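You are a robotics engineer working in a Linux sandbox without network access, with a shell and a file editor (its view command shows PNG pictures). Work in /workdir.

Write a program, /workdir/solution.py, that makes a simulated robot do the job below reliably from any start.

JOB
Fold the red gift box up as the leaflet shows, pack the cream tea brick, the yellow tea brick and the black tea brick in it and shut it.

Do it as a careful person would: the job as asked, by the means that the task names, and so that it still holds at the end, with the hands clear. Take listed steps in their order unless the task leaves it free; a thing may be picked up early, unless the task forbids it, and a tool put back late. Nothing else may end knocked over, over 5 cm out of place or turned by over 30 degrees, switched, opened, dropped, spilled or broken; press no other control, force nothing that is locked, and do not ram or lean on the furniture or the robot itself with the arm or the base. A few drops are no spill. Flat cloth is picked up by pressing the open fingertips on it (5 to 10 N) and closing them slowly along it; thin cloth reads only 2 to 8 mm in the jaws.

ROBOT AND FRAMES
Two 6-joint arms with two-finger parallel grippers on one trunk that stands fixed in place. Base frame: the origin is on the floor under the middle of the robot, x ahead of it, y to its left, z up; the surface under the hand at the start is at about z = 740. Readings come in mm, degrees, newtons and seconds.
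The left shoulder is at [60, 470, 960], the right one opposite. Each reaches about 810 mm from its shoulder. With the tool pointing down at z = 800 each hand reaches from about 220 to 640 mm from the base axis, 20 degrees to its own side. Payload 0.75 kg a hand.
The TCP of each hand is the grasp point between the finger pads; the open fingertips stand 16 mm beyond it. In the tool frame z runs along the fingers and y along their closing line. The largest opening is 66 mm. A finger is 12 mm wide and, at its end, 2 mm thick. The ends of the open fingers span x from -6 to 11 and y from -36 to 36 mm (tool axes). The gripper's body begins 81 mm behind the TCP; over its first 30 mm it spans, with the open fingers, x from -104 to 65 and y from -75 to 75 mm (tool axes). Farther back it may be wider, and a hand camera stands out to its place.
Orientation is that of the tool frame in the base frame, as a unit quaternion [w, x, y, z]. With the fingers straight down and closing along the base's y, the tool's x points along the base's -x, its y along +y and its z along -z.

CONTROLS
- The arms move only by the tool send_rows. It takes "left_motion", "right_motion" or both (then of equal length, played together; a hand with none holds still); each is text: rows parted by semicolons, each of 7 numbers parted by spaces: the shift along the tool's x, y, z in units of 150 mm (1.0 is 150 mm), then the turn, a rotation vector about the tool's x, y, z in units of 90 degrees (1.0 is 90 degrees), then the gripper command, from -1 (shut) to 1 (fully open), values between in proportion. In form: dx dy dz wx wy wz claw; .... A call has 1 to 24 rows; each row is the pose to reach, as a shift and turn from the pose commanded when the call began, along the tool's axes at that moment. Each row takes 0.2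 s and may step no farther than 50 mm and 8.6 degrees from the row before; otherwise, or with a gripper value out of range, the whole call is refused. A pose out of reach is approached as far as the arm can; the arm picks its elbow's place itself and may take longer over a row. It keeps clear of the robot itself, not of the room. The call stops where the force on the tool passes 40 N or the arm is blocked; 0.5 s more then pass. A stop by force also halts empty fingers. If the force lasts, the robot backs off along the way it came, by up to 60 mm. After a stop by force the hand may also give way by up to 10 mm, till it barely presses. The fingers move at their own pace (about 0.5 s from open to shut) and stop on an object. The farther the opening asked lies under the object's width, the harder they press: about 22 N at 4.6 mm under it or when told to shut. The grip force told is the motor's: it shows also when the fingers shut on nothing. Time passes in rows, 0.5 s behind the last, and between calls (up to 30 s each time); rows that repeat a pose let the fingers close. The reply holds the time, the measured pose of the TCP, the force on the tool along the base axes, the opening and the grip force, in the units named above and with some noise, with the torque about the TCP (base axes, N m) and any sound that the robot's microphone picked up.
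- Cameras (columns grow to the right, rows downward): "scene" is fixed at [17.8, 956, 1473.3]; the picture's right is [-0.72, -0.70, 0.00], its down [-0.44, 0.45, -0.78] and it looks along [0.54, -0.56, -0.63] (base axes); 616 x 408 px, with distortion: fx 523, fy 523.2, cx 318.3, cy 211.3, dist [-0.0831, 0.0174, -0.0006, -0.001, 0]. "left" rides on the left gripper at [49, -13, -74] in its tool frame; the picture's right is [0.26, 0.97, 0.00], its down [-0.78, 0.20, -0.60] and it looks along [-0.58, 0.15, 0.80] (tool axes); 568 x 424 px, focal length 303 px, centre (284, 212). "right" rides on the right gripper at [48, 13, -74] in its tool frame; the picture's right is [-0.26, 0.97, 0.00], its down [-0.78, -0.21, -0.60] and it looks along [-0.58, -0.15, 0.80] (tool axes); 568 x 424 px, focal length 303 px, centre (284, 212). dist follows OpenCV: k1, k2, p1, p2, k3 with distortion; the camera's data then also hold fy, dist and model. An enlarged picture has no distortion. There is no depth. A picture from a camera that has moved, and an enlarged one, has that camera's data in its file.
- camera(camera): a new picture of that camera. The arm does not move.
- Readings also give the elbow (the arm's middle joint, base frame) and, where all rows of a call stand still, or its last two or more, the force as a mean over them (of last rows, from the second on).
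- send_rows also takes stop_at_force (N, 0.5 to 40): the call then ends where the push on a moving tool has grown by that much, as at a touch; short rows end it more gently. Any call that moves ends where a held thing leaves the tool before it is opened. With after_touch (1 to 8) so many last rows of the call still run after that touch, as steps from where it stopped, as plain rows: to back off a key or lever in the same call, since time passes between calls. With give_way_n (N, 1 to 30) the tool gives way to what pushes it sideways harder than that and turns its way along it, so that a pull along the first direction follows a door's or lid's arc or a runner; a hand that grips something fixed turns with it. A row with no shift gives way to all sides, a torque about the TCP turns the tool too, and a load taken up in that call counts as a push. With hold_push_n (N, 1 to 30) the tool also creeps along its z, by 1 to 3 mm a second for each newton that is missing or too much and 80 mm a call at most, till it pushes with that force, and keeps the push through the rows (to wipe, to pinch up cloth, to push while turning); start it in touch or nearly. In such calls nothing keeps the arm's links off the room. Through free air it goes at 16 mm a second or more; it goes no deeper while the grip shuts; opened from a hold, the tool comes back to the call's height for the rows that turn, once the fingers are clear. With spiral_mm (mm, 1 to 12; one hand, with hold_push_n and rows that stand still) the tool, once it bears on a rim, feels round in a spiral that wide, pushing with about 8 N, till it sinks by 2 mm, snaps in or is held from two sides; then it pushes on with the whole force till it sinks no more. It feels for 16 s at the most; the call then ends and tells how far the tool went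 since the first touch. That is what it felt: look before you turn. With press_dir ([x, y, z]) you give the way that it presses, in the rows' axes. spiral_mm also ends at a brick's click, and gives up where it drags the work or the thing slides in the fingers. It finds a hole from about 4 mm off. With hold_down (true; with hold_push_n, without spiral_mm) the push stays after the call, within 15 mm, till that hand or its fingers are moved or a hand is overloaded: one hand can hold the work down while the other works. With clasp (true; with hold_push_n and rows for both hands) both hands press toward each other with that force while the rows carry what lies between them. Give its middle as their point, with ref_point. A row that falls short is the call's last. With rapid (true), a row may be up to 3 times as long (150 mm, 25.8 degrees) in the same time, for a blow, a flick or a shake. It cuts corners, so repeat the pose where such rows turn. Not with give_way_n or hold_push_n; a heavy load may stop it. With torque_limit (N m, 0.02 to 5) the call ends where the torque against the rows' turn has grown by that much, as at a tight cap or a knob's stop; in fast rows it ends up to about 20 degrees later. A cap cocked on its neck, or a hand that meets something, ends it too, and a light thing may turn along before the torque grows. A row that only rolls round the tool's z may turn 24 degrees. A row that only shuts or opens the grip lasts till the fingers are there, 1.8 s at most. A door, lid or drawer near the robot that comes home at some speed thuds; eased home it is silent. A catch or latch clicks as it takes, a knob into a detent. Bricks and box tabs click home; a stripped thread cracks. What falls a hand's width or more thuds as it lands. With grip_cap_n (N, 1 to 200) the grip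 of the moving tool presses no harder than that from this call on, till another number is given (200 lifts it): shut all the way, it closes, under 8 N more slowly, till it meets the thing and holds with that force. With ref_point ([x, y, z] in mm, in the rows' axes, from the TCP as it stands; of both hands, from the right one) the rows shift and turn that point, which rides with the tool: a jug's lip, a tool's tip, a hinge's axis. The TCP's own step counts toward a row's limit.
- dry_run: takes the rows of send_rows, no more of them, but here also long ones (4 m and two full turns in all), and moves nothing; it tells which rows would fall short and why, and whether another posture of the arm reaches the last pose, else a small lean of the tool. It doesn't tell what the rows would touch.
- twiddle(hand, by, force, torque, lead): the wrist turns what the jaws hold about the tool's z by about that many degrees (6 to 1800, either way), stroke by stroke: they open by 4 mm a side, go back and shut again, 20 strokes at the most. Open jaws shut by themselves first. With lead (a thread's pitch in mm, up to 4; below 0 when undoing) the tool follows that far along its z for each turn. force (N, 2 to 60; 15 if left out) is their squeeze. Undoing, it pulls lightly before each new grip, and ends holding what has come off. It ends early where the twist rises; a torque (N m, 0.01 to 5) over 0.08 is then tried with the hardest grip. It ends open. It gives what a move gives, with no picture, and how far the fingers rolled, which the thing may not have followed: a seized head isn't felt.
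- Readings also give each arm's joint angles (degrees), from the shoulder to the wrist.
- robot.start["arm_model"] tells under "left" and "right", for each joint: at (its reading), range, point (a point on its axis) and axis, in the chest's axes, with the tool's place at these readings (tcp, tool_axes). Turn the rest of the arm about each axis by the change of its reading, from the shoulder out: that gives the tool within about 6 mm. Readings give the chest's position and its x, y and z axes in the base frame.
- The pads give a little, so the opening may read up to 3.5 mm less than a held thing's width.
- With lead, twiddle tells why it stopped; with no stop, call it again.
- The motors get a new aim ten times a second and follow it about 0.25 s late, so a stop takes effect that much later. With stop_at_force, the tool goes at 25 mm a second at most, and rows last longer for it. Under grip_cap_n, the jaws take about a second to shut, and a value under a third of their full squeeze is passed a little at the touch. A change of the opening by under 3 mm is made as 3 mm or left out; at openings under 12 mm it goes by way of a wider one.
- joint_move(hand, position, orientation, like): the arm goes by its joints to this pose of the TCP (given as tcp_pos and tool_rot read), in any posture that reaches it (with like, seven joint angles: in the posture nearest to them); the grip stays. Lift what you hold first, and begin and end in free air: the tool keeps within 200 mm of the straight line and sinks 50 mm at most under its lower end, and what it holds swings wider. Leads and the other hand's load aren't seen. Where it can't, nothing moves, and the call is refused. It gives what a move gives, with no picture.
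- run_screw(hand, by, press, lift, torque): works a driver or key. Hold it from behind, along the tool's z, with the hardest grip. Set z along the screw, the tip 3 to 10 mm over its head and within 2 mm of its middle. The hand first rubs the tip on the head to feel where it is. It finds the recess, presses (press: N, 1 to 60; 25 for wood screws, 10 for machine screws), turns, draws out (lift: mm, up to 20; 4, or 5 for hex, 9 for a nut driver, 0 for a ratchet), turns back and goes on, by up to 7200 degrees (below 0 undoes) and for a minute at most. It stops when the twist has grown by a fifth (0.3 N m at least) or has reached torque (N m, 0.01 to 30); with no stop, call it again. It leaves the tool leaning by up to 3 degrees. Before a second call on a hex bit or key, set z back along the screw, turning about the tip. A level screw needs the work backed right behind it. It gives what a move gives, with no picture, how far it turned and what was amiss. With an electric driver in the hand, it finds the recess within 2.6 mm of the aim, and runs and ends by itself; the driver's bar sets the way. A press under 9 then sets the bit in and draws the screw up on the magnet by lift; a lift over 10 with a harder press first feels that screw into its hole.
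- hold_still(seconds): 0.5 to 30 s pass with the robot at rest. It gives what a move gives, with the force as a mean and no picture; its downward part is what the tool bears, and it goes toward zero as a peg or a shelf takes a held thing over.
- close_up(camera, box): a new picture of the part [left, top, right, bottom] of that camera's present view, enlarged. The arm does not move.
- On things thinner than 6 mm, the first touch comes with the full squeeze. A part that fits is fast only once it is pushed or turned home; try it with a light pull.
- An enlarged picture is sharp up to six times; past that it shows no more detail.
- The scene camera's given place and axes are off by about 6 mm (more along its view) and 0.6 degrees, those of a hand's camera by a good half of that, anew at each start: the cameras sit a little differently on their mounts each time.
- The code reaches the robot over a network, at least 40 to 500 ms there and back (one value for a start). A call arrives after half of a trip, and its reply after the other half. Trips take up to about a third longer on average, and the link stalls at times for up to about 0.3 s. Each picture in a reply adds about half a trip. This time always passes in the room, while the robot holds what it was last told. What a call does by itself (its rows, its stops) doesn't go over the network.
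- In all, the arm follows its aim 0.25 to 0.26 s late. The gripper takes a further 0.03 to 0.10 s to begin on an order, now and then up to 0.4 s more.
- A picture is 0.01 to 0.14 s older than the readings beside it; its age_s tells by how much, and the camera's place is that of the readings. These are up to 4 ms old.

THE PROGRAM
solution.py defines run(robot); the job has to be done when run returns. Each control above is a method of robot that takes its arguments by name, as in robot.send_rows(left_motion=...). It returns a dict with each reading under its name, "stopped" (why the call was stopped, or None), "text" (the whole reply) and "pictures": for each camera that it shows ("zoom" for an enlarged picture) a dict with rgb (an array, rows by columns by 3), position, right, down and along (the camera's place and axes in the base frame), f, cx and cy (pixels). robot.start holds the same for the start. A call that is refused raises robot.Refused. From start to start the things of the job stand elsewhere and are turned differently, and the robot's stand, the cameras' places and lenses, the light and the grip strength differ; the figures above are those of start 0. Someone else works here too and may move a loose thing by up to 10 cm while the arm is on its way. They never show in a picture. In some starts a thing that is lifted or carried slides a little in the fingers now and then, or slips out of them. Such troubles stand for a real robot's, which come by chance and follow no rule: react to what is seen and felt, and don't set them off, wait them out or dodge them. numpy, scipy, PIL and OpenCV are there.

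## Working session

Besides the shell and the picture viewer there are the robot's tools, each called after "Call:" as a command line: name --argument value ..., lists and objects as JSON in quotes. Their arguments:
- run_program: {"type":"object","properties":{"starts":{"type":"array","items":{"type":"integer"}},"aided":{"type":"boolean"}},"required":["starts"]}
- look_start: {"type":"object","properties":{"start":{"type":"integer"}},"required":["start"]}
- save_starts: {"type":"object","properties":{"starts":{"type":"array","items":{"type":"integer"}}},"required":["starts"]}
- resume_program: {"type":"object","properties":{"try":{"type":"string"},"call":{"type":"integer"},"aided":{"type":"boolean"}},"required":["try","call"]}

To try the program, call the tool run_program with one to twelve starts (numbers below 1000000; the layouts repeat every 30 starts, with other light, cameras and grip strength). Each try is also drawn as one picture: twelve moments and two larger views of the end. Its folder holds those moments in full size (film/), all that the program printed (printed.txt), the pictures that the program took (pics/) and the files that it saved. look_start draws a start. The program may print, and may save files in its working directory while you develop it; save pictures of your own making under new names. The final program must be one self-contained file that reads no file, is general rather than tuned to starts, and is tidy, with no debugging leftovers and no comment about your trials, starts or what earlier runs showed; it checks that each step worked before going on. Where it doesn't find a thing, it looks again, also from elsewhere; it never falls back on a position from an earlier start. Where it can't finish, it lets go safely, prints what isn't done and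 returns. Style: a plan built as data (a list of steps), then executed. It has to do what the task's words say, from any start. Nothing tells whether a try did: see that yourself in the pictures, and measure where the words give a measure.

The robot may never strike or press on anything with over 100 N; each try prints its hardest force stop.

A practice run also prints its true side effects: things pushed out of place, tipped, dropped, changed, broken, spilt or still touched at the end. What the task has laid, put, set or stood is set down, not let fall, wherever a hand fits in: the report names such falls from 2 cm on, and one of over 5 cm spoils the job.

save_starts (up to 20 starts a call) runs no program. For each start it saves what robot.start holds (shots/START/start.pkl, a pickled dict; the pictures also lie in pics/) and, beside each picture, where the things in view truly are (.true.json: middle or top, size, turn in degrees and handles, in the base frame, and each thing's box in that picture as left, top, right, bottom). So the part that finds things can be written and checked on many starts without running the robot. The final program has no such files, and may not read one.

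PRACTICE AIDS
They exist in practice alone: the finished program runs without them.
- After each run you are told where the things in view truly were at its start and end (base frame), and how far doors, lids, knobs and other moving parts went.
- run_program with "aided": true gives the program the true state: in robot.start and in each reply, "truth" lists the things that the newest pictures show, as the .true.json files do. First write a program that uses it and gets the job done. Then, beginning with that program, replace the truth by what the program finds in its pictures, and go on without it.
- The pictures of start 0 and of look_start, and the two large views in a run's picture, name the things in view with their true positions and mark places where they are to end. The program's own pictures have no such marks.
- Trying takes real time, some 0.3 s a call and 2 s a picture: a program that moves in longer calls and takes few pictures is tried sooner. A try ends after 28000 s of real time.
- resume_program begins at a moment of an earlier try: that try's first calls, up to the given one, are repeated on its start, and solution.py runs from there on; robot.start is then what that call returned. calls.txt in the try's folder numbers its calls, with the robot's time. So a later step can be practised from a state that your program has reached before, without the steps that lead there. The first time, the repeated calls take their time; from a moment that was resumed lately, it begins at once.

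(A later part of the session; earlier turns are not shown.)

```bash
cd /workdir && cat src/j_folds.py
```

```text
# ---------------------------------------------------------------- folding

def mirrored(how, side):
    """A hold that is given for work on the right side, for work on either."""
    u, v, z = how.spot
    return how if side == "right" else Hold((-u, v, z), 180 - how.toward, how.lean, 180 - how.roll, how.force)


def part(rig, hand):
    """Ends a piece of work: the holding hand lets go and both rise."""
    if rig.arms[OTHER[hand]].pressing:
        withdraw(rig, OTHER[hand], 60)
    for name in (hand, OTHER[hand]):
        rise(rig, name)


def gape(angles, name, point):
    return on_panel(name, angles, point)[0][2]


def start_side(rig, side):
    """Rocks a side up by its back ear, so that it stays open wide enough for a finger."""
    panel, top = PANELS[side + " side"], 32
    grip = ear_grip(side, -20)
    ways = handy(rig, side, [Way(about(panel.pivot - MID * UP, panel.axis, angle) @ grip, 0, -4 * UP)
                             for angle in range(0, top + 1, 4)])
    level = pinch_ear(rig, side, ways[0].pose)
    ways = [moved(way, level * UP) for way in ways]
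    rig.work(side, ways[1:] + ways[-2:2:-2])
    rig.belief.expect({side + " side": springs_back_to(top)}, 4)
    rig.work(side, [Way(shift(3 * UP) @ ways[4].pose, 48)] * 2, cap=NO_CAP)
    withdraw(rig, side)
    part(rig, side)


def sweep(rig, hand, name, top, radius, along, holder):
    """Slides a finger under a panel and sweeps it over to an angle, from which it springs back."""
    panel, angles = PANELS[name], rig.belief.angles
    toward, was, foot = bearing(panel.out), angles[name], panel.pivot + along - MID * UP

    def way(angle):
        point, normal = on_panel(name, {name: angle}, foot + radius * panel.out)
        load = 150 / radius * np.clip((angle - was) / (13 + 0.7 * abs(was)), 0, 1)
        lean, opening = np.interp(angle, [20, 90], [48, 35]), np.interp(angle, [20, 90], [60, 24])
        return straddle(toward, lean, point, opening, load * normal)

    first, rest = max(was - 15, 0), springs_back_to(top)
    ways = handy(rig, hand, [way(angle) for angle in np.linspace(first, top, int((top - first) / 8) + 2)])
    gap = panel.length - radius
    outside = moved(ways[0], (gap + 14) * panel.out)
    approach(rig, hand, moved(outside, 22 * UP))
    touch = max(gap - 0.9 * gape(rig.belief.angles, name, foot + panel.length * panel.out), 0)
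    slide_in(rig, hand, outside, moved(ways[0], touch * panel.out))
    hold(rig, OTHER[hand], holder)
    ears = [ear for ear in FOLDS if PANELS[ear].parent == name and abs(angles[ear]) < 20]
    rig.belief.expect({name: rest, **dict.fromkeys(ears, -11)}, 4)
    follow(rig, hand, ways, chunk=5, within=2)
    free = max(int(len(ways) * (rest - 14 - first) / (top - first)), 0)
    back = [Way(way.pose) for way in reversed(ways[free:])]
    rig.work(hand, back + [moved(back[-1], 18 * panel.out + 45 * UP)], speed=14)
    part(rig, hand)


def turn_ear(rig, side, end, holder):
    """Takes an ear of a raised side by its faces and turns it inward with the wrist."""
    name, angles, top = f"{side} {end} ear", rig.belief.angles, 150
    v, was = 85 * PANELS[name].out[1], angles[name]
    ways = handy(rig, side, [Way(edge_grip({**angles, name: angle}, name, v)) for angle in np.linspace(was, top, 22)])
    hold(rig, OTHER[side], holder)
    pinch_edge(rig, side, ways[0].pose)
    rig.belief.expect({name: springs_back_to(top)}, 6)
    rig.work(side, ways + ways[:int(21 * (90 - was) / (top - was)) - 1:-1], speed=24)
    release(rig, side, 22)
    part(rig, side)


def flatten_ear(rig, side, holder):
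    """Squeezes a back ear flat against its side, so that it springs back to square and clears the back wall."""
    name, angles, s = side + " back ear", rig.belief.angles, SIGN[side]

    def way(wall_angle, angle, gap=0.0):
        poses = panel_poses({side + " side": wall_angle, name: angle})
        outside = -8 * np.cos(np.radians(angle) / 2) - gap
        ear, wall = apply(poses[name], (s * 127.5, 86.2, outside)), apply(poses[side + " side"], (s * 127.5, 30.2, outside))
        return Way(tip_at(axes(-s * poses[side + " side"][:3, 0], wall - ear), (ear + wall) / 2), np.linalg.norm(wall - ear))

    wide, *ways = handy(rig, side, [way(angles[side + " side"], angles[name], 12)]
                        + [way(88, angle) for angle in np.linspace(angles[name], 170, 12)])
    hold(rig, OTHER[side], holder)
    approach(rig, side, moved(wide, 35 * UP))
    rig.work(side, [wide])
    rig.belief.expect({name: 92}, 6)
    rig.work(side, ways + [ways[-1]._replace(opening=0)] * 3)
    rig.work(side, [way._replace(opening=way.opening + 3) for way in ways[::-1]] + [wide, moved(wide, 45 * UP)], speed=16)
    part(rig, side)


def start_crease(rig, crease, top, side, holder):
    """Tips the tray toward a flat panel that is held down, so that the panel afterwards gapes off the table."""
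    panel, wall = PANELS[crease], edge_grip(rig.belief.angles, side + " side", 35)
    grip = about(apply(wall, TIP), panel.axis, 12) @ wall
    ways = handy(rig, "left", [Way(about(panel.pivot, panel.axis, -angle) @ grip, 0, -3 * UP)
                               for angle in np.linspace(0, top, 7)])
    pinch_edge(rig, "left", ways[0].pose)
    hold(rig, "right", holder)
    rig.belief.expect({crease: springs_back_to(top) - 1}, 3)
    rig.work("left", ways[1:] + ways[-1:] * 2 + [Way(way.pose) for way in ways[::-2]])
    withdraw(rig, "right", 50)
    release(rig, "left", 22)
    part(rig, "left")


def kink(rig, holder):
    """Bends the inner wall up from the held front wall, so that it leans inward when that is raised."""
    def way(angle):
        point, normal = on_panel("inner", {"top": 0.6 * angle, "inner": 0.4 * angle}, (22, -147.3, 0))
        return straddle(270, 38, point, np.interp(angle, [30, 80], [40, 16]), (6 + angle / 25) * normal * (angle > 0))

    ways = handy(rig, "right", [way(angle) for angle in range(0, 126, 5)])
    approach(rig, "right", moved(ways[0], 20 * UP - 22 * V))
    slide_in(rig, "right", moved(ways[0], -22 * V), moved(ways[0], -V))
    hold(rig, "left", holder)
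    rig.belief.expect({"top": 53, "inner": 0}, 4)
    back = [Way(way.pose, way.opening) for way in ways[:8:-2]]
    rig.work("right", ways + back + [moved(back[-1], 20 * UP - 25 * V)])
    part(rig, "right")


def clamp(outer, inner, push=NO_PUSH):
    """Fingers round the front wall, with their tips at these places (v, z)."""
    run = np.subtract(inner, outer)
    return straddle(270, bearing(run), np.r_[0, outer], np.linalg.norm(run), push)


WALL_FOOT = clamp((-63, 9), (-36, 4.5), -2 * UP)
RIDGE = Way(tip_at(leaning(150, 33, 180), np.array([-87, -60, 50])), 0)
BEHIND_RIDGE = moved(RIDGE, (-50, 140, 70))


def roll_way(hang, radius, back=0.0):
    """One fingertip backs the front wall; the other is on the inner wall, which hangs so many degrees below level."""
    c, s = np.cos(np.radians(hang)), np.sin(np.radians(hang))
    v = np.interp(hang, [0, 50], [-65.5, -63]) - back
    inner = (v + np.interp(hang, [-40, 0], [4, 7]) - back / 3 + radius * c + 1.5 * s,
             np.interp(hang, [-40, 0], [51, 46.5]) - radius * s + 1.5 * c)
    push = (0, np.interp(hang, [-40, 0, 20], [6, 3, 0]), -np.interp(hang, [-40, 0, 15, 50, 80], [0, 5, 10, 8, 4]))
    return clamp((v, min(np.interp(hang, [-45, 0, 20, 45, 90], [33, 32, 29, 23, 15.5]), inner[1])), inner, push)


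def roll_over(rig, holder):
    """Raises the front wall, rolls the inner wall over the ears and brings it down to the floor; returns the last way.

    Till the inner wall lies level the front wall leans back, or it would shove the ears inward and jam on them.
    """
    belief, hand = rig.belief, "right"
    raising = [straddle(270, 40, point, 64, normal * (4 + angle / 60) * (angle > 0)) for angle in range(0, 85, 6)
               for point, normal in [on_panel("front", {"front": angle}, (0, -100.5, 0))]]
    over = [straddle(270, lean, (0, -65.5, 33), opening, 6 * V)
            for lean, opening in ((46, 64), (52, 64), (59, 64), (59, 56), (59, 50), (59, 50))]
    rolling = [roll_way(hang, 31, 7) for hang in range(-54, -5, 6)] + [roll_way(-6, 31, back) for back in (4.5, 2, 0)]
    rolling += [roll_way(hang, 31) for hang in np.linspace(0, 24, 6)]
    sinking = [roll_way(25 + 7 * k, 34 + k) for k in range(6)] + [clamp((-63, 12), (-37, 10), -2 * UP), WALL_FOOT]
    ways = iter(handy(rig, hand, raising + over + rolling + sinking))
    raising, over, rolling, sinking = ([next(ways) for _ in stage] for stage in (raising, over, rolling, sinking))
    first = int(np.clip((belief.angles["front"] - 15) / 6, 0, 10))
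    edge = min(corner[1] for ring in outlines(belief.angles)[1:4] for corner in ring)
    outside = moved(raising[first], min(edge - 8 + 100.5, -16) * V)
    hold(rig, "left", holder)
    approach(rig, hand, moved(outside, 20 * UP))
    slide_in(rig, hand, outside, raising[first])
    rig.work(hand, raising[first + 1:])
    extra = follow(rig, hand, over + rolling, tries=3)
    if np.linalg.norm(short_of(rig, hand, rolling[-1])) > 5.5:
        raise Trouble("the inner wall jams on the ears")
    withdraw(rig, "left", 130)
    belief.expect({"front": 90, "top": 80, "inner": 100,
                   "left side": 89, "right side": 89, "left front ear": 89, "right front ear": 89}, 3)
    follow(rig, hand, sinking, chunk=2, extra=extra)
    return sinking[-1]


def squeeze_wall(rig, low):
    """Squeezes the double wall shut at its foot, which carries the tabs over their slots."""
    belief, arm = rig.belief, rig.arms["right"]
    for _ in range(4):
        rig.work("right", [low] + [low._replace(opening=0)] * 8, cap=NO_CAP)
        if arm.width < 13:
            break
    check_grip(rig, "right", (5, 13))
    belief.set_box(belief.box @ shift((apply(inv(belief.box), arm.tip)[1] + 58.3) * V), 2, 1)
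    rig.work("right", [Way(tip_at(axes(-UP, low.pose[:3, 1]), np.array([0, -58.3, 7])), 0, -2 * UP)] * 3, cap=14)


def seat_tabs(rig):
    """While the right hand keeps the double wall shut, the left one presses on its top till the tabs click."""
    clicks = rig.clicks
    rig.work("left", [BEHIND_RIDGE, backed(RIDGE, 70), backed(RIDGE, 14)], speed=20)
    look(rig, "left")
    for way in (moved(RIDGE, v * V) for v in (0, -3, 2.5)):
        rig.work("left", [moved(way, 6 * UP)] * 2)
        for force in (5, 14, 21, 27):
            rig.work("left", [way._replace(push=-force * UP)] * 3)
            if apply(inv(rig.belief.box), rig.arms["left"].tip)[2] < 44:
                break
        if rig.clicks > clicks:
            break
        rig.work("left", [backed(way, 14)])
    rig.go("right", [Way(rig.arms["right"].goal, 24)] * 3, cap=NO_CAP)
    withdraw(rig, "left", 80)
    withdraw(rig, "right", 60)
    part(rig, "right")


def lock_front(rig, holder):
    """Brings the inner wall down over the ears, unless it is there already, and seats its tabs."""
    if rig.belief.angles["front"] > 75:
        wide, low = handy(rig, "right", [clamp((-72, 11), (-22, 5)), WALL_FOOT])
        travel(rig, "left", placed(rig.belief.box, [BEHIND_RIDGE])[0])
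        approach(rig, "right", moved(wide, 60 * UP))
        rig.work("right", [wide])
    else:
        low = roll_over(rig, holder)
    squeeze_wall(rig, low)
    seat_tabs(rig)
    if rig.clicks < 2:
        raise Trouble("the tabs have not clicked")
    rig.belief.lock({"top": 89, "inner": 91, "left front ear": 89.5, "right front ear": 89.5})


def hook_way(back, lid, lean, radius):
    point, normal = on_panel("lid", {"back": back, "lid": lid}, (20, 106.5 + radius, 0))
    return straddle(90, lean, point, 64, 3 * normal)


def raise_back(rig, holder):
    """Lifts the lid by its far end till the back wall stands; both creases then keep a part of their bend."""
    back, lid = max(rig.belief.angles["back"], 0), rig.belief.angles["lid"]
    ways = [hook_way(angle, lid + min((angle - back) / 2, 12), np.interp(angle, [0, 40], [42, 50]),
                     np.interp(angle, [back, 60], [103, 92]))
            for angle in np.linspace(back, 90, 14)]
    ways += [hook_way(90, angle, 50, np.interp(angle, [20, 50], [92, 84])) for angle in np.linspace(25, 52, 5)]
    ways = handy(rig, "left", ways)
    hold(rig, "right", holder)
    low = moved(ways[0], -min(apply(ways[0].pose, TIP)[2] - 23, 5) * UP)
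    approach(rig, "left", Way(shift(40 * V + 25 * UP) @ low.pose, 64))
    rig.work("left", [Way(shift(40 * V) @ low.pose)])
    rig.work("left", [Way(low.pose)], speed=7)
    rig.belief.expect({"back": 40, "lid": 22}, 8)
    rig.work("left", ways + [Way(way.pose) for way in ways[:3:-1]])
    withdraw(rig, "left", 75)
    part(rig, "left")


def vee_way(back, lid, push=NO_PUSH):
    """The upper fingertip is on the lid; once the back wall stands, the lower one is behind it."""
    radius = np.interp(back + lid, [60, 110, 130], [85, 62, 52])
    point, _ = on_panel("lid", {"back": back, "lid": lid}, (5, 106.5 + radius, -1.5))
    lean = 50 if back + lid < 125 else np.degrees(np.arccos(np.clip((64.5 - point[1]) / FULL_OPENING, 0.64, 0.93)))
    return Way(tip_at(leaning(90, lean), point, -FULL_OPENING), FULL_OPENING, np.array(push, float))


def pusher_way(lid, flap, push, off=0.0):
    """Closed fingertips on the outside of the lid's flap."""
    radius = np.interp(lid, [70, 77], [26, 20])
    point, normal = on_panel("flap", {"back": 90, "lid": lid, "flap": flap}, (0, 219.5 + radius, -1.5 - off))
    return straddle(270, 48, point, 0, push * normal)


# The lid's and the flap's angles on the way in.
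TUCK = [(58, 62), (59, 77), (60, 90), (61, 100), (61, 103), (62, 104), (65, 105), (68, 106), (71, 106), (74, 105), (77, 103)]


def same_turn(way, like):
    """A way with the tool half turned if that brings it nearer to another."""
    return way if way.pose[:3, 0] @ like.pose[:3, 0] > 0 else way._replace(pose=way.pose @ HALF_TURN)


def lid_as_felt(rig, box):
    """The lid's angle and how far the box has slid back, from where the left hand's fingertips are."""
    arm = rig.arms["left"]
    tips = [apply(inv(box) @ arm.tool, TIP + side * arm.width / 2 * V) for side in (1, -1)]
    upper, lower = sorted(tips, key=lambda tip: tip[1])
    slide = lower[1] - 63
    return 93.3 - bearing((61.5 + slide - upper[1], upper[2] - 46.5)), slide


def tuck_flap(rig, vee, pusher, flap):
    """The left hand brings the lid down while the right one keeps up with it and bends the flap in behind the front wall.

    The flap is bent no farther than it must be: its spring against the front wall is what keeps the lid shut.
    """
    box, lid, slide, extra = rig.belief.box, 57.0, 0.0, {hand: np.zeros(3) for hand in HANDS}
    for aim, bend in TUCK:
        force = 9 * np.clip((bend - flap) / 45, 0.3, 1)
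        for _ in range(6):
            ways = {"left": same_turn(vee_way(90, max(aim, 60), (0, -0.85 * force, -1 - 4 * (aim > 62))), vee),
                    "right": same_turn(pusher_way(min(lid + 2.5, max(aim + 1, lid), 78), bend, force), pusher)}
            sent = {"left": ways["left"], "right": moved(ways["right"], slide * V)}
            rig.play({hand: rig.arms[hand].track(placed(box, [way._replace(push=limited(way.push + extra[hand], 27))]), 12)
                      for hand, way in sent.items()})
            lid, slide = lid_as_felt(rig, box)
            slide *= bend > 70
            for hand, way in {**ways, "right": moved(ways["right"], slide * V)}.items():
                lag = apply(box @ way.pose, TIP) - rig.arms[hand].tip
                extra[hand] += 0.6 * box[:3, :3].T @ rig.arms[hand].stiffness() @ lag
            behind = lid < aim - 2
            extra["left"][2] = min(extra["left"][2], 0) - 2.5 * behind
            if not behind:
                break
        else:
            raise Trouble("the lid does not come down")


def shut(rig, holder):
    """Raises the back wall by the lid and brings that down with its flap tucked in."""
    belief, right = rig.belief, rig.arms["right"]
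    back, lid, flap = (belief.angles[fold] for fold in ("back", "lid", "flap"))
    angles = [(back + s * (90 - back), max(lid, min(lid + 10 * s, 45))) for s in np.linspace(0, 1, 9)]
    angles += [(90, angle) for angle in np.linspace(angles[-1][1], max(lid, 45), 3)]
    rising = [vee_way(a, b, 3.5 * rot(U, a + b) @ UP) for a, b in angles]
    over = [vee_way(90, angle, (0, -3, -5)) for angle in np.linspace(max(lid, 50), 60, 3)]
    closing = [vee_way(90, angle, -4 * UP) for angle in (81, 85, 88)]
    ways = iter(handy(rig, "left", rising + over + closing))
    rising, over, closing = ([next(ways) for _ in stage] for stage in (rising, over, closing))
    pusher, _ = handy(rig, "right", [pusher_way(53, flap, 0, 20), pusher_way(77, 103, 0)])
    hold(rig, "right", holder)
    approach(rig, "left", Way(shift(44 * V - 4 * UP) @ rising[0].pose, FULL_OPENING))
    belief.expect({"back": 87, "lid": 90, "flap": 89}, 3)
    rig.work("left", rising)
    right.pressing = 0.0
    rig.go("right", [moved(Way(right.goal), belief.box[:3, :3] @ (0, -45, 12))])
    rig.work("left", over)
    rig.work("right", [moved(pusher, (0, -30, -5)), pusher])
    tuck_flap(rig, over[-1], pusher, flap)
    withdraw(rig, "right", 70)
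    follow(rig, "left", closing, chunk=1, within=2)
    rig.work("left", [Way(shift(by * (UP + V / 2)) @ closing[-1].pose) for by in (8, 50)])
    part(rig, "left")


def press_flush(rig):
    """One fingertip presses the lid down until the other meets the top of the front wall."""
    way, = handy(rig, "right", [straddle(270, 0, (0, -57.5, 48), 30)])
    approach(rig, "right", moved(way, 30 * UP))
    rig.work("right", [way._replace(push=-force * UP) for force in (4, 8, 12, 12)], speed=8)
    height = apply(inv(rig.belief.box), rig.arms["right"].tip)[2]
    withdraw(rig, "right")
    part(rig, "right")
    if height > 52:
        raise Trouble("the lid does not go down flush")


# ---------------------------------------------------------------- the bricks

COLOURS = ("cream", "yellow", "black")
SLOTS = dict(zip(COLOURS, (-52, 0, 52)))        # along the box's U
BRICK_WIDTHS = (38, 48)
WAITING = [flat(x, -275, 0) for x in (335, 415, 495)]
OPEN_TABLE = np.array([400.0, -150.0])
FOOTPRINT = block(np.linspace(-22, 22, 5), np.linspace(-38, 38, 7), (0,))
FINGERTIPS = block((-29, 29), (-5, 5), (0,))


def brick_grip(lean):
    """In the brick's frame; the hand's camera is on its +y side."""
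    return tip_at(leaning(90, lean, -90), 8 * UP)


def facing(T, other):
    """A brick's pose, half turned if that brings it nearer to another."""
    return max((T, T @ flat(0, 0, 180)), key=lambda option: option[:3, 0] @ other[:3, 0])


def is_near(brick, place, mm, degrees):
    brick = facing(brick, place)
    return np.linalg.norm((brick - place)[:2, 3]) < mm and abs(wrap(yaw_of(brick) - yaw_of(place))) < degrees


def clearance(brick, points):
    """How far these points keep from a brick's sides."""
    return (np.abs(apply(inv(brick), points)[:, :2]) - BRICK[:2] / 2).max(1).min()


def elbow_room(brick, other):
    """How far a brick and the fingertips round it keep from another."""
    return clearance(other, apply(brick, np.vstack([FOOTPRINT, FINGERTIPS])))


def other_bricks(rig, colour):
    return [find_brick(rig, other) for other in COLOURS if other != colour]


def carrying_plan(rig, brick, places, leans):
    """The easiest way to take a brick to one of these places: the grip and the tool's poses here and there."""
    arm, options = rig.arms["right"], []
    for lean, turn, place in product(leans, (0, 180), places):
        grip = brick_grip(lean)
        here, there = brick @ flat(0, 0, turn) @ grip, place @ grip
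        poses = [shift(up * UP) @ blend(here, there, s) for s, up in ((0, 0), (0, 45), (0.5, 45), (1, 45), (1, 0))]
        roll = abs(arm.chain.inverse(here)[0][5] - arm.chain.inverse(there)[0][5])
        if roll < 170 and all(arm.room(T) > 3 and space(T) > 10 for T in poses):
            options.append((abs(lean) + roll / 20, (grip, here, there)))
    for grip, here, there in easiest_first(options):
        if can_travel(rig, "right", [Way(shift(up * UP) @ here, FULL_OPENING) for up in (45, 0)]):
            return grip, here, there
    return None


def drag_brick(rig, brick, others):
    """Drags a brick toward the open table before the right arm, past the box and the other bricks."""
    box = apply(rig.belief.box, place_points(panel_poses(rig.belief.angles), RIM, RIM_OWNER))
    things = np.vstack([box] + [apply(other, FOOTPRINT) for other in others])

    def merit(step):
        room = min(25, *(clearance(shift(s * step) @ brick, things) for s in (0.3, 0.65, 1)))
        return 3 * room - np.linalg.norm((brick[:3, 3] + step)[:2] - OPEN_TABLE)

    step = max((length * heading(way) for length in (60, 120) for way in range(0, 360, 15)), key=merit)
    rig.bricks.clear()
    draw_near(rig, apply(brick, BRICK[2] * UP), step)


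def pick(rig, colour, places, leans):
    """Takes a brick after a last look from above; returns the grip, the tool's pose there and the place to carry it to."""
    for _ in range(6):
        others, brick = other_bricks(rig, colour), find_brick(rig, colour)
        stow(rig, "left")
        plan = carrying_plan(rig, brick, places(others), leans)
        if plan is None or min(elbow_room(brick, other) for other in others) < -3:
            drag_brick(rig, brick, others)
            continue
        grip, here, there = plan
        travel(rig, "right", Way(shift(45 * UP) @ here, FULL_OPENING))
        del rig.bricks[colour]
        if colour in spot(rig, brick, 130) and is_near(rig.bricks[colour], brick, 8, 8):
            here = facing(rig.bricks.pop(colour), here @ inv(grip)) @ grip
            rig.go("right", [Way(shift(18 * UP) @ here, 54)])
            rig.go("right", [Way(here)])
            rig.go("right", [Way(here, 0)] * 2, cap=15)
            check_grip(rig, "right", BRICK_WIDTHS)
            return grip, here, there @ inv(grip)
        rise(rig, "right")
    raise Trouble(f"the {colour} brick cannot be taken")


def carry(rig, poses, height):
    """Carries the brick at a height over these poses of the tool."""
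    rig.go("right", [Way(shift(height * UP) @ T) for T in poses], speed=20)
    check_grip(rig, "right", BRICK_WIDTHS)


def grip_as_seen(rig, colour, grip):
    """The grip on the carried brick, which may have slid in the fingers."""
    tool = rig.arms["right"].tool
    brick = tool @ inv(grip)
    view = take(rig, "right")
    seen = spot_bricks(view, rig.belief.camera(view)[0], brick, 25).get(colour, brick)
    rig.bricks[colour] = facing(seen, brick)
    return inv(rig.bricks[colour]) @ tool


def lower(rig, there):
    rig.go("right", [Way(shift(4 * UP) @ there), Way(there, None, -2 * UP)], speed=14)
    check_grip(rig, "right", BRICK_WIDTHS)
    if rig.arms["right"].tool[2, 3] > there[2, 3] + 8:
        raise Trouble("something lies where the brick should go")


def let_loose(rig, colour, there, grip):
    """Opens the fingers and looks where the brick lies."""
    rig.bricks.pop(colour, None)
    rig.go("right", [Way(there, 51)] * 2, cap=NO_CAP)
    rig.go("right", [Way(shift(20 * UP) @ there), Way(shift(55 * UP) @ there, FULL_OPENING)], speed=16)
    spot(rig, there @ inv(grip), 60)
    rise(rig, "right")
    find_brick(rig, colour)


def move_brick(rig, colour, places, leans, height, aim=None):
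    """Carries a brick to one of the places that the others leave, which `aim` may correct.

    If something is amiss there, the brick goes back to where it lay.
    """
    grip, here, place = pick(rig, colour, places, leans)
    try:
        carry(rig, [here, place @ grip], height)
        if aim:
            grip = grip_as_seen(rig, colour, grip)
            place = aim()
            carry(rig, [place @ grip], height - 3)
        lower(rig, place @ grip)
    except Trouble:
        rig.bricks.clear()
        check_grip(rig, "right", BRICK_WIDTHS)
        carry(rig, [place @ grip, here], height + 3)
        lower(rig, here)
        let_loose(rig, colour, here, grip)
        raise
    let_loose(rig, colour, place @ grip, grip)


def strays(rig):
    """The bricks that are not in the row to the right, the nearest to it first."""
    bricks = {colour: find_brick(rig, colour) for colour in COLOURS}
    return sorted((colour for colour, brick in bricks.items() if not any(is_near(brick, T, 15, 15) for T in WAITING)),
                  key=lambda colour: bricks[colour][1, 3])


def lay_aside(rig):
    """Puts one more brick into the row to the right, out of the blank's way."""
    def places(others):
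        return [shift(rig.belief.table * UP) @ T @ flat(0, 0, turn) for T in WAITING for turn in (0, 180)
                if all(min(elbow_room(T, other), elbow_room(other, T)) > 6 for other in others)]

    for colour in strays(rig)[:1]:
        move_brick(rig, colour, places, (0, 15, -15, 28, -28, 38), 30)


def slot(rig, colour):
    """The place of a brick on the box's floor."""
    return rig.belief.box @ flat(SLOTS[colour], 3, 0, CARD)


def is_packed(rig, colour):
    return is_near(find_brick(rig, colour), slot(rig, colour), 12, 10)


def pack(rig, colour):
    """Sets a brick on the box's floor."""
    def aim():
        look(rig, "right")
        return slot(rig, colour)

    move_brick(rig, colour, lambda others: [slot(rig, colour)], (0, -15, 15, 28), 56, aim)


def count_bricks(rig):
    """Looks into the box and packs again what is not at its place."""
    rig.bricks.clear()
    look_over(rig, apply(rig.belief.box, (0, -10, CARD)), 240)
    for colour in COLOURS:
        if not is_packed(rig, colour):
            pack(rig, colour)
```

```bash
cd /workdir && cat src/k_plan.py; cat src/g_rig.py
```

```text
# ---------------------------------------------------------------- the plan

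# Where the box lies for each part of the work, so that both hands reach it leaning to their own sides.
SIDES, FRONT, WINGS, LID = flat(362, 0, -90), flat(405, 20, 0), flat(505, 0, 90), flat(400, -70, 0)

SIDE_HOLD = Hold((-15, 0, 1), 180, 20, 0, 22)
EAR_HOLD = Hold((-50, -10, 1), 180, 15, 90, 20)
FRONT_HOLD = Hold((20, -76, 1), 270, 25, 180, 20)
KINK_HOLD = Hold((-21, -89, 1), 90, 42, 0, 24)
FLOOR_HOLD = Hold((0, 24, 1), 90, 42, 0, 24)
LID_HOLD = Hold((-45, 130, 1), 180, 25, 180, 22)
WING_HOLD = Hold((-20, 165, 1), 180, 25, 180, 24)
FLAP_HOLD = Hold((-20, 150, 1), 260, 35, 200, 24)
WALL_HOLD = Hold((-18, -56, 48.5), 270, 40, 180, 20)

# A step: its name, where the box must lie, what to do, the range of angles for each fold that shows it done,
# and a further check if it needs one.
Step = namedtuple("Step", "what place act folds done", defaults=({}, None))


def make_plan():
    plan = [Step("find the blank", None, get_bearings)]
    plan += [Step(f"lay the {nth} brick aside", None, lay_aside, {}, lambda rig, rest=rest: len(strays(rig)) <= rest)
             for nth, rest in (("first", 2), ("second", 1), ("third", 0))]
    plan += [Step("calibrate the arms at the work place", SIDES, calibrate)]
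    for side in HANDS:
        name = side + " side"
        plan += [Step(f"start the {name}", SIDES, partial(start_side, side=side), {name: (6, 110)})]
    for side in HANDS:
        name = side + " side"
        act = partial(sweep, hand=side, name=name, top=153, radius=35, along=0 * V, holder=mirrored(SIDE_HOLD, side))
        plan += [Step(f"fold the {name} up", SIDES, act, {name: (70, 100)})]
    for side in HANDS:
        holder = mirrored(EAR_HOLD, side)
        plan += [Step(f"turn the {side} {end} ear in", SIDES, partial(turn_ear, side=side, end=end, holder=holder),
                      {f"{side} {end} ear": (66, 105)}) for end in ("front", "back")]
        plan += [Step(f"square the {side} back ear", SIDES, partial(flatten_ear, side=side, holder=holder),
                      {side + " back ear": (85, 105)})]
    plan += [Step("start the front wall", FRONT, partial(start_crease, crease="front", top=32, side="left", holder=FRONT_HOLD),
                  {"front": (3.5, 110)}),
             Step("bend the inner wall", FRONT, partial(kink, holder=KINK_HOLD), {"top": (42, 110)}),
             Step("lock the front wall", FRONT, partial(lock_front, holder=FLOOR_HOLD),
                  {"front": (80, 100), "top": (80, 100), "inner": (80, 100)}, lambda rig: "inner" not in rig.belief.free),
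             Step("start the lid", WINGS, partial(start_crease, crease="lid", top=33, side="right", holder=LID_HOLD),
                  {"lid": (3.5, 60)})]
    for side in HANDS:
        name = side + " wing"
        act = partial(sweep, hand=OTHER[side], name=name, top=178, radius=27, along=12 * V, holder=mirrored(WING_HOLD, side))
        plan += [Step(f"fold the {name} up", WINGS, act, {name: (86, 105)})]
    act = partial(sweep, hand="left", name="flap", top=100, radius=27, along=0 * U, holder=FLAP_HOLD)
    plan += [Step("fold the flap up", LID, act, {"flap": (35, 100)}),
             Step("raise the back wall", LID, partial(raise_back, holder=WALL_HOLD), {"back": (25, 100), "lid": (10, 100)})]
    plan += [Step(f"pack the {colour} brick", LID, partial(pack, colour=colour), {}, partial(is_packed, colour=colour))
             for colour in COLOURS]
    plan += [Step("check the bricks", LID, count_bricks, {}, lambda rig: all(is_packed(rig, colour) for colour in COLOURS)),
             Step("tuck the lid in", LID, partial(shut, holder=WALL_HOLD),
                  {"back": (80, 98), "lid": (79, 102), "flap": (50, 125)}),
             Step("press the lid flush", LID, press_flush, {"back": (82, 98), "lid": (85, 102)})]
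    return plan


PLAN = make_plan()
TRIES = 6


def loosen(rig, hand):
    arm = rig.arms[hand]
    if arm.width > 0.5 or arm.opening > 0:
        rig.go(hand, [Way(arm.goal, arm.width + 30)] * 2, cap=NO_CAP)


def back_off(rig, hand):
    if rig.arms[hand].tip[2] < rig.belief.table + 150:
        withdraw(rig, hand, 70)


def let_go(rig):
    """Opens the fingers a little and takes both hands back and up, out of the work."""
    for hand in reversed(HANDS):
        for move in (loosen, back_off, partial(rise, least=190)):
            try:
                move(rig, hand)
            except Trouble as trouble:
                print(f"the {hand} hand could not back off: {trouble}")
        rig.arms[hand].pressing = 0.0


def is_done(rig, step):
    angles = rig.belief.angles
    folded = all(low <= angles[fold] <= high for fold, (low, high) in step.folds.items())
    return folded and (step.done is None or step.done(rig))


def attempt(rig, step, again):
    if again and step.place is not None:
        survey(rig, step.folds)
        if step.folds and is_done(rig, step):
            return True
    if step.place is not None:
        bring(rig, step.place)
    step.act(rig)
    if step.folds:
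        survey(rig, step.folds)
    return is_done(rig, step)


def carry_out(rig, step):
    for count in range(TRIES):
        try:
            if attempt(rig, step, count > 0):
                return True
            print(f"{step.what}: the check shows it not done")
        except Trouble as trouble:
            print(f"{step.what}: {trouble}")
            let_go(rig)
    return False


def run(robot):
    rig = Rig(robot)
    for number, step in enumerate(PLAN):
        if not carry_out(rig, step):
            print("Not done:", "; ".join(left.what for left in PLAN[number:]))
            return
    print("The box is folded, packed and shut.")


# ---------------------------------------------------------------- moving

SAG = np.array([0, 0.16, 0.06, 0.6, 0.1, 2.0])              # degrees for each N m of the arm's weight
SOFTNESS = np.array([0.15, 0.2, 0.14, 0.5, 0.2, 2.0])       # degrees for each N m from outside
STICTION = np.array([0.14, 0.45, 0.14, 0.14, 0.22, 0.16])   # degrees by which a joint trails without load
STICTION_LOAD = np.array([0, 0.075, 0.06, 0, 0, 0])
NO_PUSH = np.zeros(3)
NO_CAP = 200

# A true pose of the tool, the opening there (None leaves it) and the force that the fingertips exert.
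Way = namedtuple("Way", "pose opening push", defaults=(None, NO_PUSH))


def placed(T, ways):
    return [Way(T @ way.pose, way.opening, T[:3, :3] @ way.push) for way in ways]


def limited(force, most):
    return force * min(1.0, most / (np.linalg.norm(force) + 1e-9))


def pieces(A, B, mm, degrees):
    step = untwist(inv(A) @ B)
    return int(max(np.linalg.norm(step[:3]) / mm, np.linalg.norm(step[3:]) / degrees)) + 1


class Arm:
    """Turns wanted true poses into aims that allow for the arm's errors, sag and friction."""

    def __init__(self, hand, chain, belief, start):
        self.hand, self.chain, self.belief = hand, chain, belief
        self.note(start)
        self.sent, self.opening = self.q.copy(), FULL_OPENING
        self.aim = None                         # the pose that the robot holds as its command
        self.trend = np.zeros(6)                # which way each joint last moved
        self.pressing = 0.0                     # the force with which it holds the box down

    def note(self, reply):
        hand = self.hand
        self.q = self.chain.inverse(from_reading(reply[hand + "_tcp_pos"], reply[hand + "_tool_rot"]))[0]
        self.joints = list(reply[hand + "_joint angles"])
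        self.width = reply[hand + "_gripper_width"]
        self.force = float(np.linalg.norm(reply[hand + "_wrist_force"]))

    @property
    def tool(self):
        return self.belief.tool(self.hand, self.q)

    @property
    def tip(self):
        return apply(self.tool, TIP)

    @property
    def goal(self):
        return self.belief.tool(self.hand, self.sent)

    def hulls(self):
        return self.chain.hulls(self.q + self.belief.joint_error(self.hand, self.q), self.width)

    def room(self, T):
        """By how many degrees the joints stay inside their ranges at this pose."""
        q, room = self.chain.inverse(T)
        reading = q - self.belief.joint_error(self.hand, q)
        return min(room, self.chain.inverse(self.chain.forward(reading)[0])[1])

    def reading_for(self, T):
        q, room = self.chain.inverse(T)
        if room < -6:
            raise Trouble(f"the {self.hand} hand does not reach {np.round(T[:3, 3])}")
        return q - self.belief.joint_error(self.hand, q)

    def levers(self, q):
        T, points, directions = self.chain.forward(q)
        return np.cross(directions, apply(T, TIP) - points) / 1000

    def stiffness(self):
        """The force (N) that each mm of lag of the fingertips stands for."""
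        J = self.levers(self.q)
        return np.linalg.inv(1000 * J.T @ (np.radians(SOFTNESS)[:, None] * J) + 0.1 * np.eye(3))

    def aim_for(self, q, push):
        """The pose to ask for next so that the joints come to this reading and push with this force."""
        load = self.chain.load(q)
        self.trend, self.sent = np.clip(self.trend + (q - self.sent) / 0.06, -1, 1), q
        friction = self.trend * (STICTION + STICTION_LOAD * np.abs(load))
        return self.chain.forward(q - SAG * load + friction + SOFTNESS * (self.levers(q) @ push))[0]

    def track(self, ways, speed):
        """Rows (reading, opening, push) through these ways, at most `speed` mm apart."""
        start, was, rows = self.goal, self.opening, []
        for way in ways:
            opening = was if way.opening is None else min(way.opening, FULL_OPENING)
            count = pieces(start, way.pose, speed, speed / 3)
            rows += [(self.reading_for(blend(start, way.pose, s)), was + s * (opening - was), way.push)
                     for s in np.arange(1, count + 1) / count]
            start, was = way.pose, opening
        return rows

    def arc(self, goal, opening=None):
        """Rows that go by the joints to a pose, never lower than the lower end of the way."""
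        start, end, rows = self.sent, self.reading_for(goal), []
        level = min(apply(self.goal, TIP)[2], apply(goal, TIP)[2])
        count = int(np.max(np.abs(end - start) / [4.5, 4.5, 4.5, 7, 7, 7.5])) + 2
        for s in np.arange(1, count + 1) / count:
            q = start + (end - start) * (2 * s + 1 - np.cos(np.pi * s)) / 4
            T = self.belief.tool(self.hand, q)
            raised = shift(max(level - apply(T, TIP)[2], 0) * UP) @ T
            if raised[2, 3] > T[2, 3] + 1 and self.room(raised) > 0:
                q = self.reading_for(raised)
            rows.append((q, self.opening if opening is None else opening, NO_PUSH))
        return rows

    def words(self, rows):
        """The text for rows of (aim, opening), which then count as sent."""
        numbers = [np.r_[untwist(inv(self.aim) @ aim) / ([150] * 3 + [90] * 3), min(2 * opening / FULL_OPENING - 1, 1)]
                   for aim, opening in rows]
        self.aim, self.opening = rows[-1]
        return "; ".join(" ".join(f"{value:.6f}" for value in row) for row in numbers)


class Rig:
    """The robot and what is known about it, the box and the bricks."""

    def __init__(self, robot):
        self.robot = robot
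        chains = {hand: Chain(hand, robot.start) for hand in HANDS}
        self.belief = Belief(chains)
        self.arms = {hand: Arm(hand, chains[hand], self.belief, robot.start) for hand in HANDS}
        self.adrift = set(HANDS)                # hands whose command is only known roughly
        self.bricks = {}                        # the pose of each colour's brick as last seen
        self.clicks = 0
        for arm in self.arms.values():
            arm.aim = arm.chain.forward(arm.q)[0]

    def note(self, reply):
        for arm in self.arms.values():
            arm.note(reply)
        self.listen(reply)

    def listen(self, reply):
        self.clicks += sum(line.count("click") for line in reply["text"].splitlines() if line.startswith("heard"))

    def anchor(self, hand):
        """Rows count from the robot's command, which a stop changes; a move by the joints sets it anew."""
        arm = self.arms[hand]
        arm.sent, arm.trend = arm.q.copy(), np.zeros(6)
        aim = arm.aim_for(arm.sent, NO_PUSH)
        x, y, z, w = Rotation.from_matrix(aim[:3, :3]).as_quat().tolist()
        try:
            reply = self.robot.joint_move(hand=hand, position=aim[:3, 3].tolist(), orientation=[w, x, y, z], like=arm.joints)
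            self.note(reply)
            done = not reply["stopped"]
        except self.robot.Refused:
            done = False
        arm.aim = aim if done else arm.chain.forward(arm.q)[0]
        self.adrift = self.adrift - {hand} if done else self.adrift | {hand}

    def send(self, **rows):
        """Sends rows; returns why they were stopped or refused, if they were, and the reply's text."""
        try:
            reply = self.robot.send_rows(**rows)
        except self.robot.Refused as refusal:
            return f"a move was refused: {refusal}", ""
        self.note(reply)
        return reply["stopped"], reply["text"]

    def play(self, tracks, cap=None):
        """Plays the rows of one or both hands together. A stop for something leaving the fingers does not end them."""
        count = max(len(track) for track in tracks.values())
        tracks = {hand: track + track[-1:] * (count - len(track)) for hand, track in tracks.items()}
        rows, last = [], {hand: self.arms[hand].aim for hand in tracks}
        for k in range(count):
            now = {hand: self.arms[hand].aim_for(track[k][0], track[k][2]) for hand, track in tracks.items()}
            parts = max(pieces(last[hand], now[hand], 48, 8) for hand in tracks)
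            rows += [(k, {hand: blend(last[hand], now[hand], (j + 1) / parts) for hand in tracks}) for j in range(parts)]
            last = now
        for first in range(0, len(rows), 20):
            batch = rows[first:first + 20]
            motions = {hand + "_motion": self.arms[hand].words([(aims[hand], track[k][1]) for k, aims in batch])
                       for hand, track in tracks.items()}
            stopped, text = self.send(**motions, **({} if cap is None else {"grip_cap_n": cap}))
            if stopped or "out of reach" in text:
                for hand in HANDS:
                    self.anchor(hand)
                slip = re.search(r"stopped in row (\d+).*left the tool", text)
                if not slip:
                    raise Trouble(stopped) if stopped else Shortfall("a hand fell short of its pose")
                k = batch[min(int(slip[1]), len(batch) - 1)][0]
                return self.play({hand: track[k:] for hand, track in tracks.items()})

    def go(self, hand, ways, speed=12.0, cap=None):
        """Moves a hand through ways of the base frame; a hand that holds the box down leans against its push."""
        tracks, holder = {hand: self.arms[hand].track(ways, speed)}, self.arms[OTHER[hand]]
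        if holder.pressing and cap is None:
            tracks[holder.hand] = [(holder.sent, holder.opening, limited(-0.6 * push * [1, 1, 0], 0.35 * holder.pressing)
                                    - holder.pressing * UP) for _, _, push in tracks[hand]]
        self.play(tracks, cap)

    def work(self, hand, ways, **how):
        """The same for ways of the box frame."""
        self.go(hand, placed(self.belief.box, ways), **how)

    def swing(self, hand, goal, opening=None):
        """Goes by the joints to a pose; if the robot had to make way for itself, once more from where it got to."""
        if hand in self.adrift:
            self.anchor(hand)
        try:
            self.play({hand: self.arms[hand].arc(goal, opening)})
        except Shortfall:
            self.play({hand: self.arms[hand].arc(goal, opening)})

    def allows(self, hand, ways):
        """Asks whether the robot, which keeps clear of itself, would swing to the first of these ways and follow the rest."""
        arm = copy(self.arms[hand])
        rows = arm.arc(ways[0].pose, ways[0].opening)
        rows = rows[::-(len(rows) // 14 + 1)][::-1] + [(arm.reading_for(way.pose), *way[1:]) for way in ways[1:]]
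        motion = arm.words([(arm.aim_for(q, push), opening) for q, opening, push in rows])
        try:
            return "fall short" not in self.robot.dry_run(**{hand + "_motion": motion})["text"]
        except self.robot.Refused:
            return False
```

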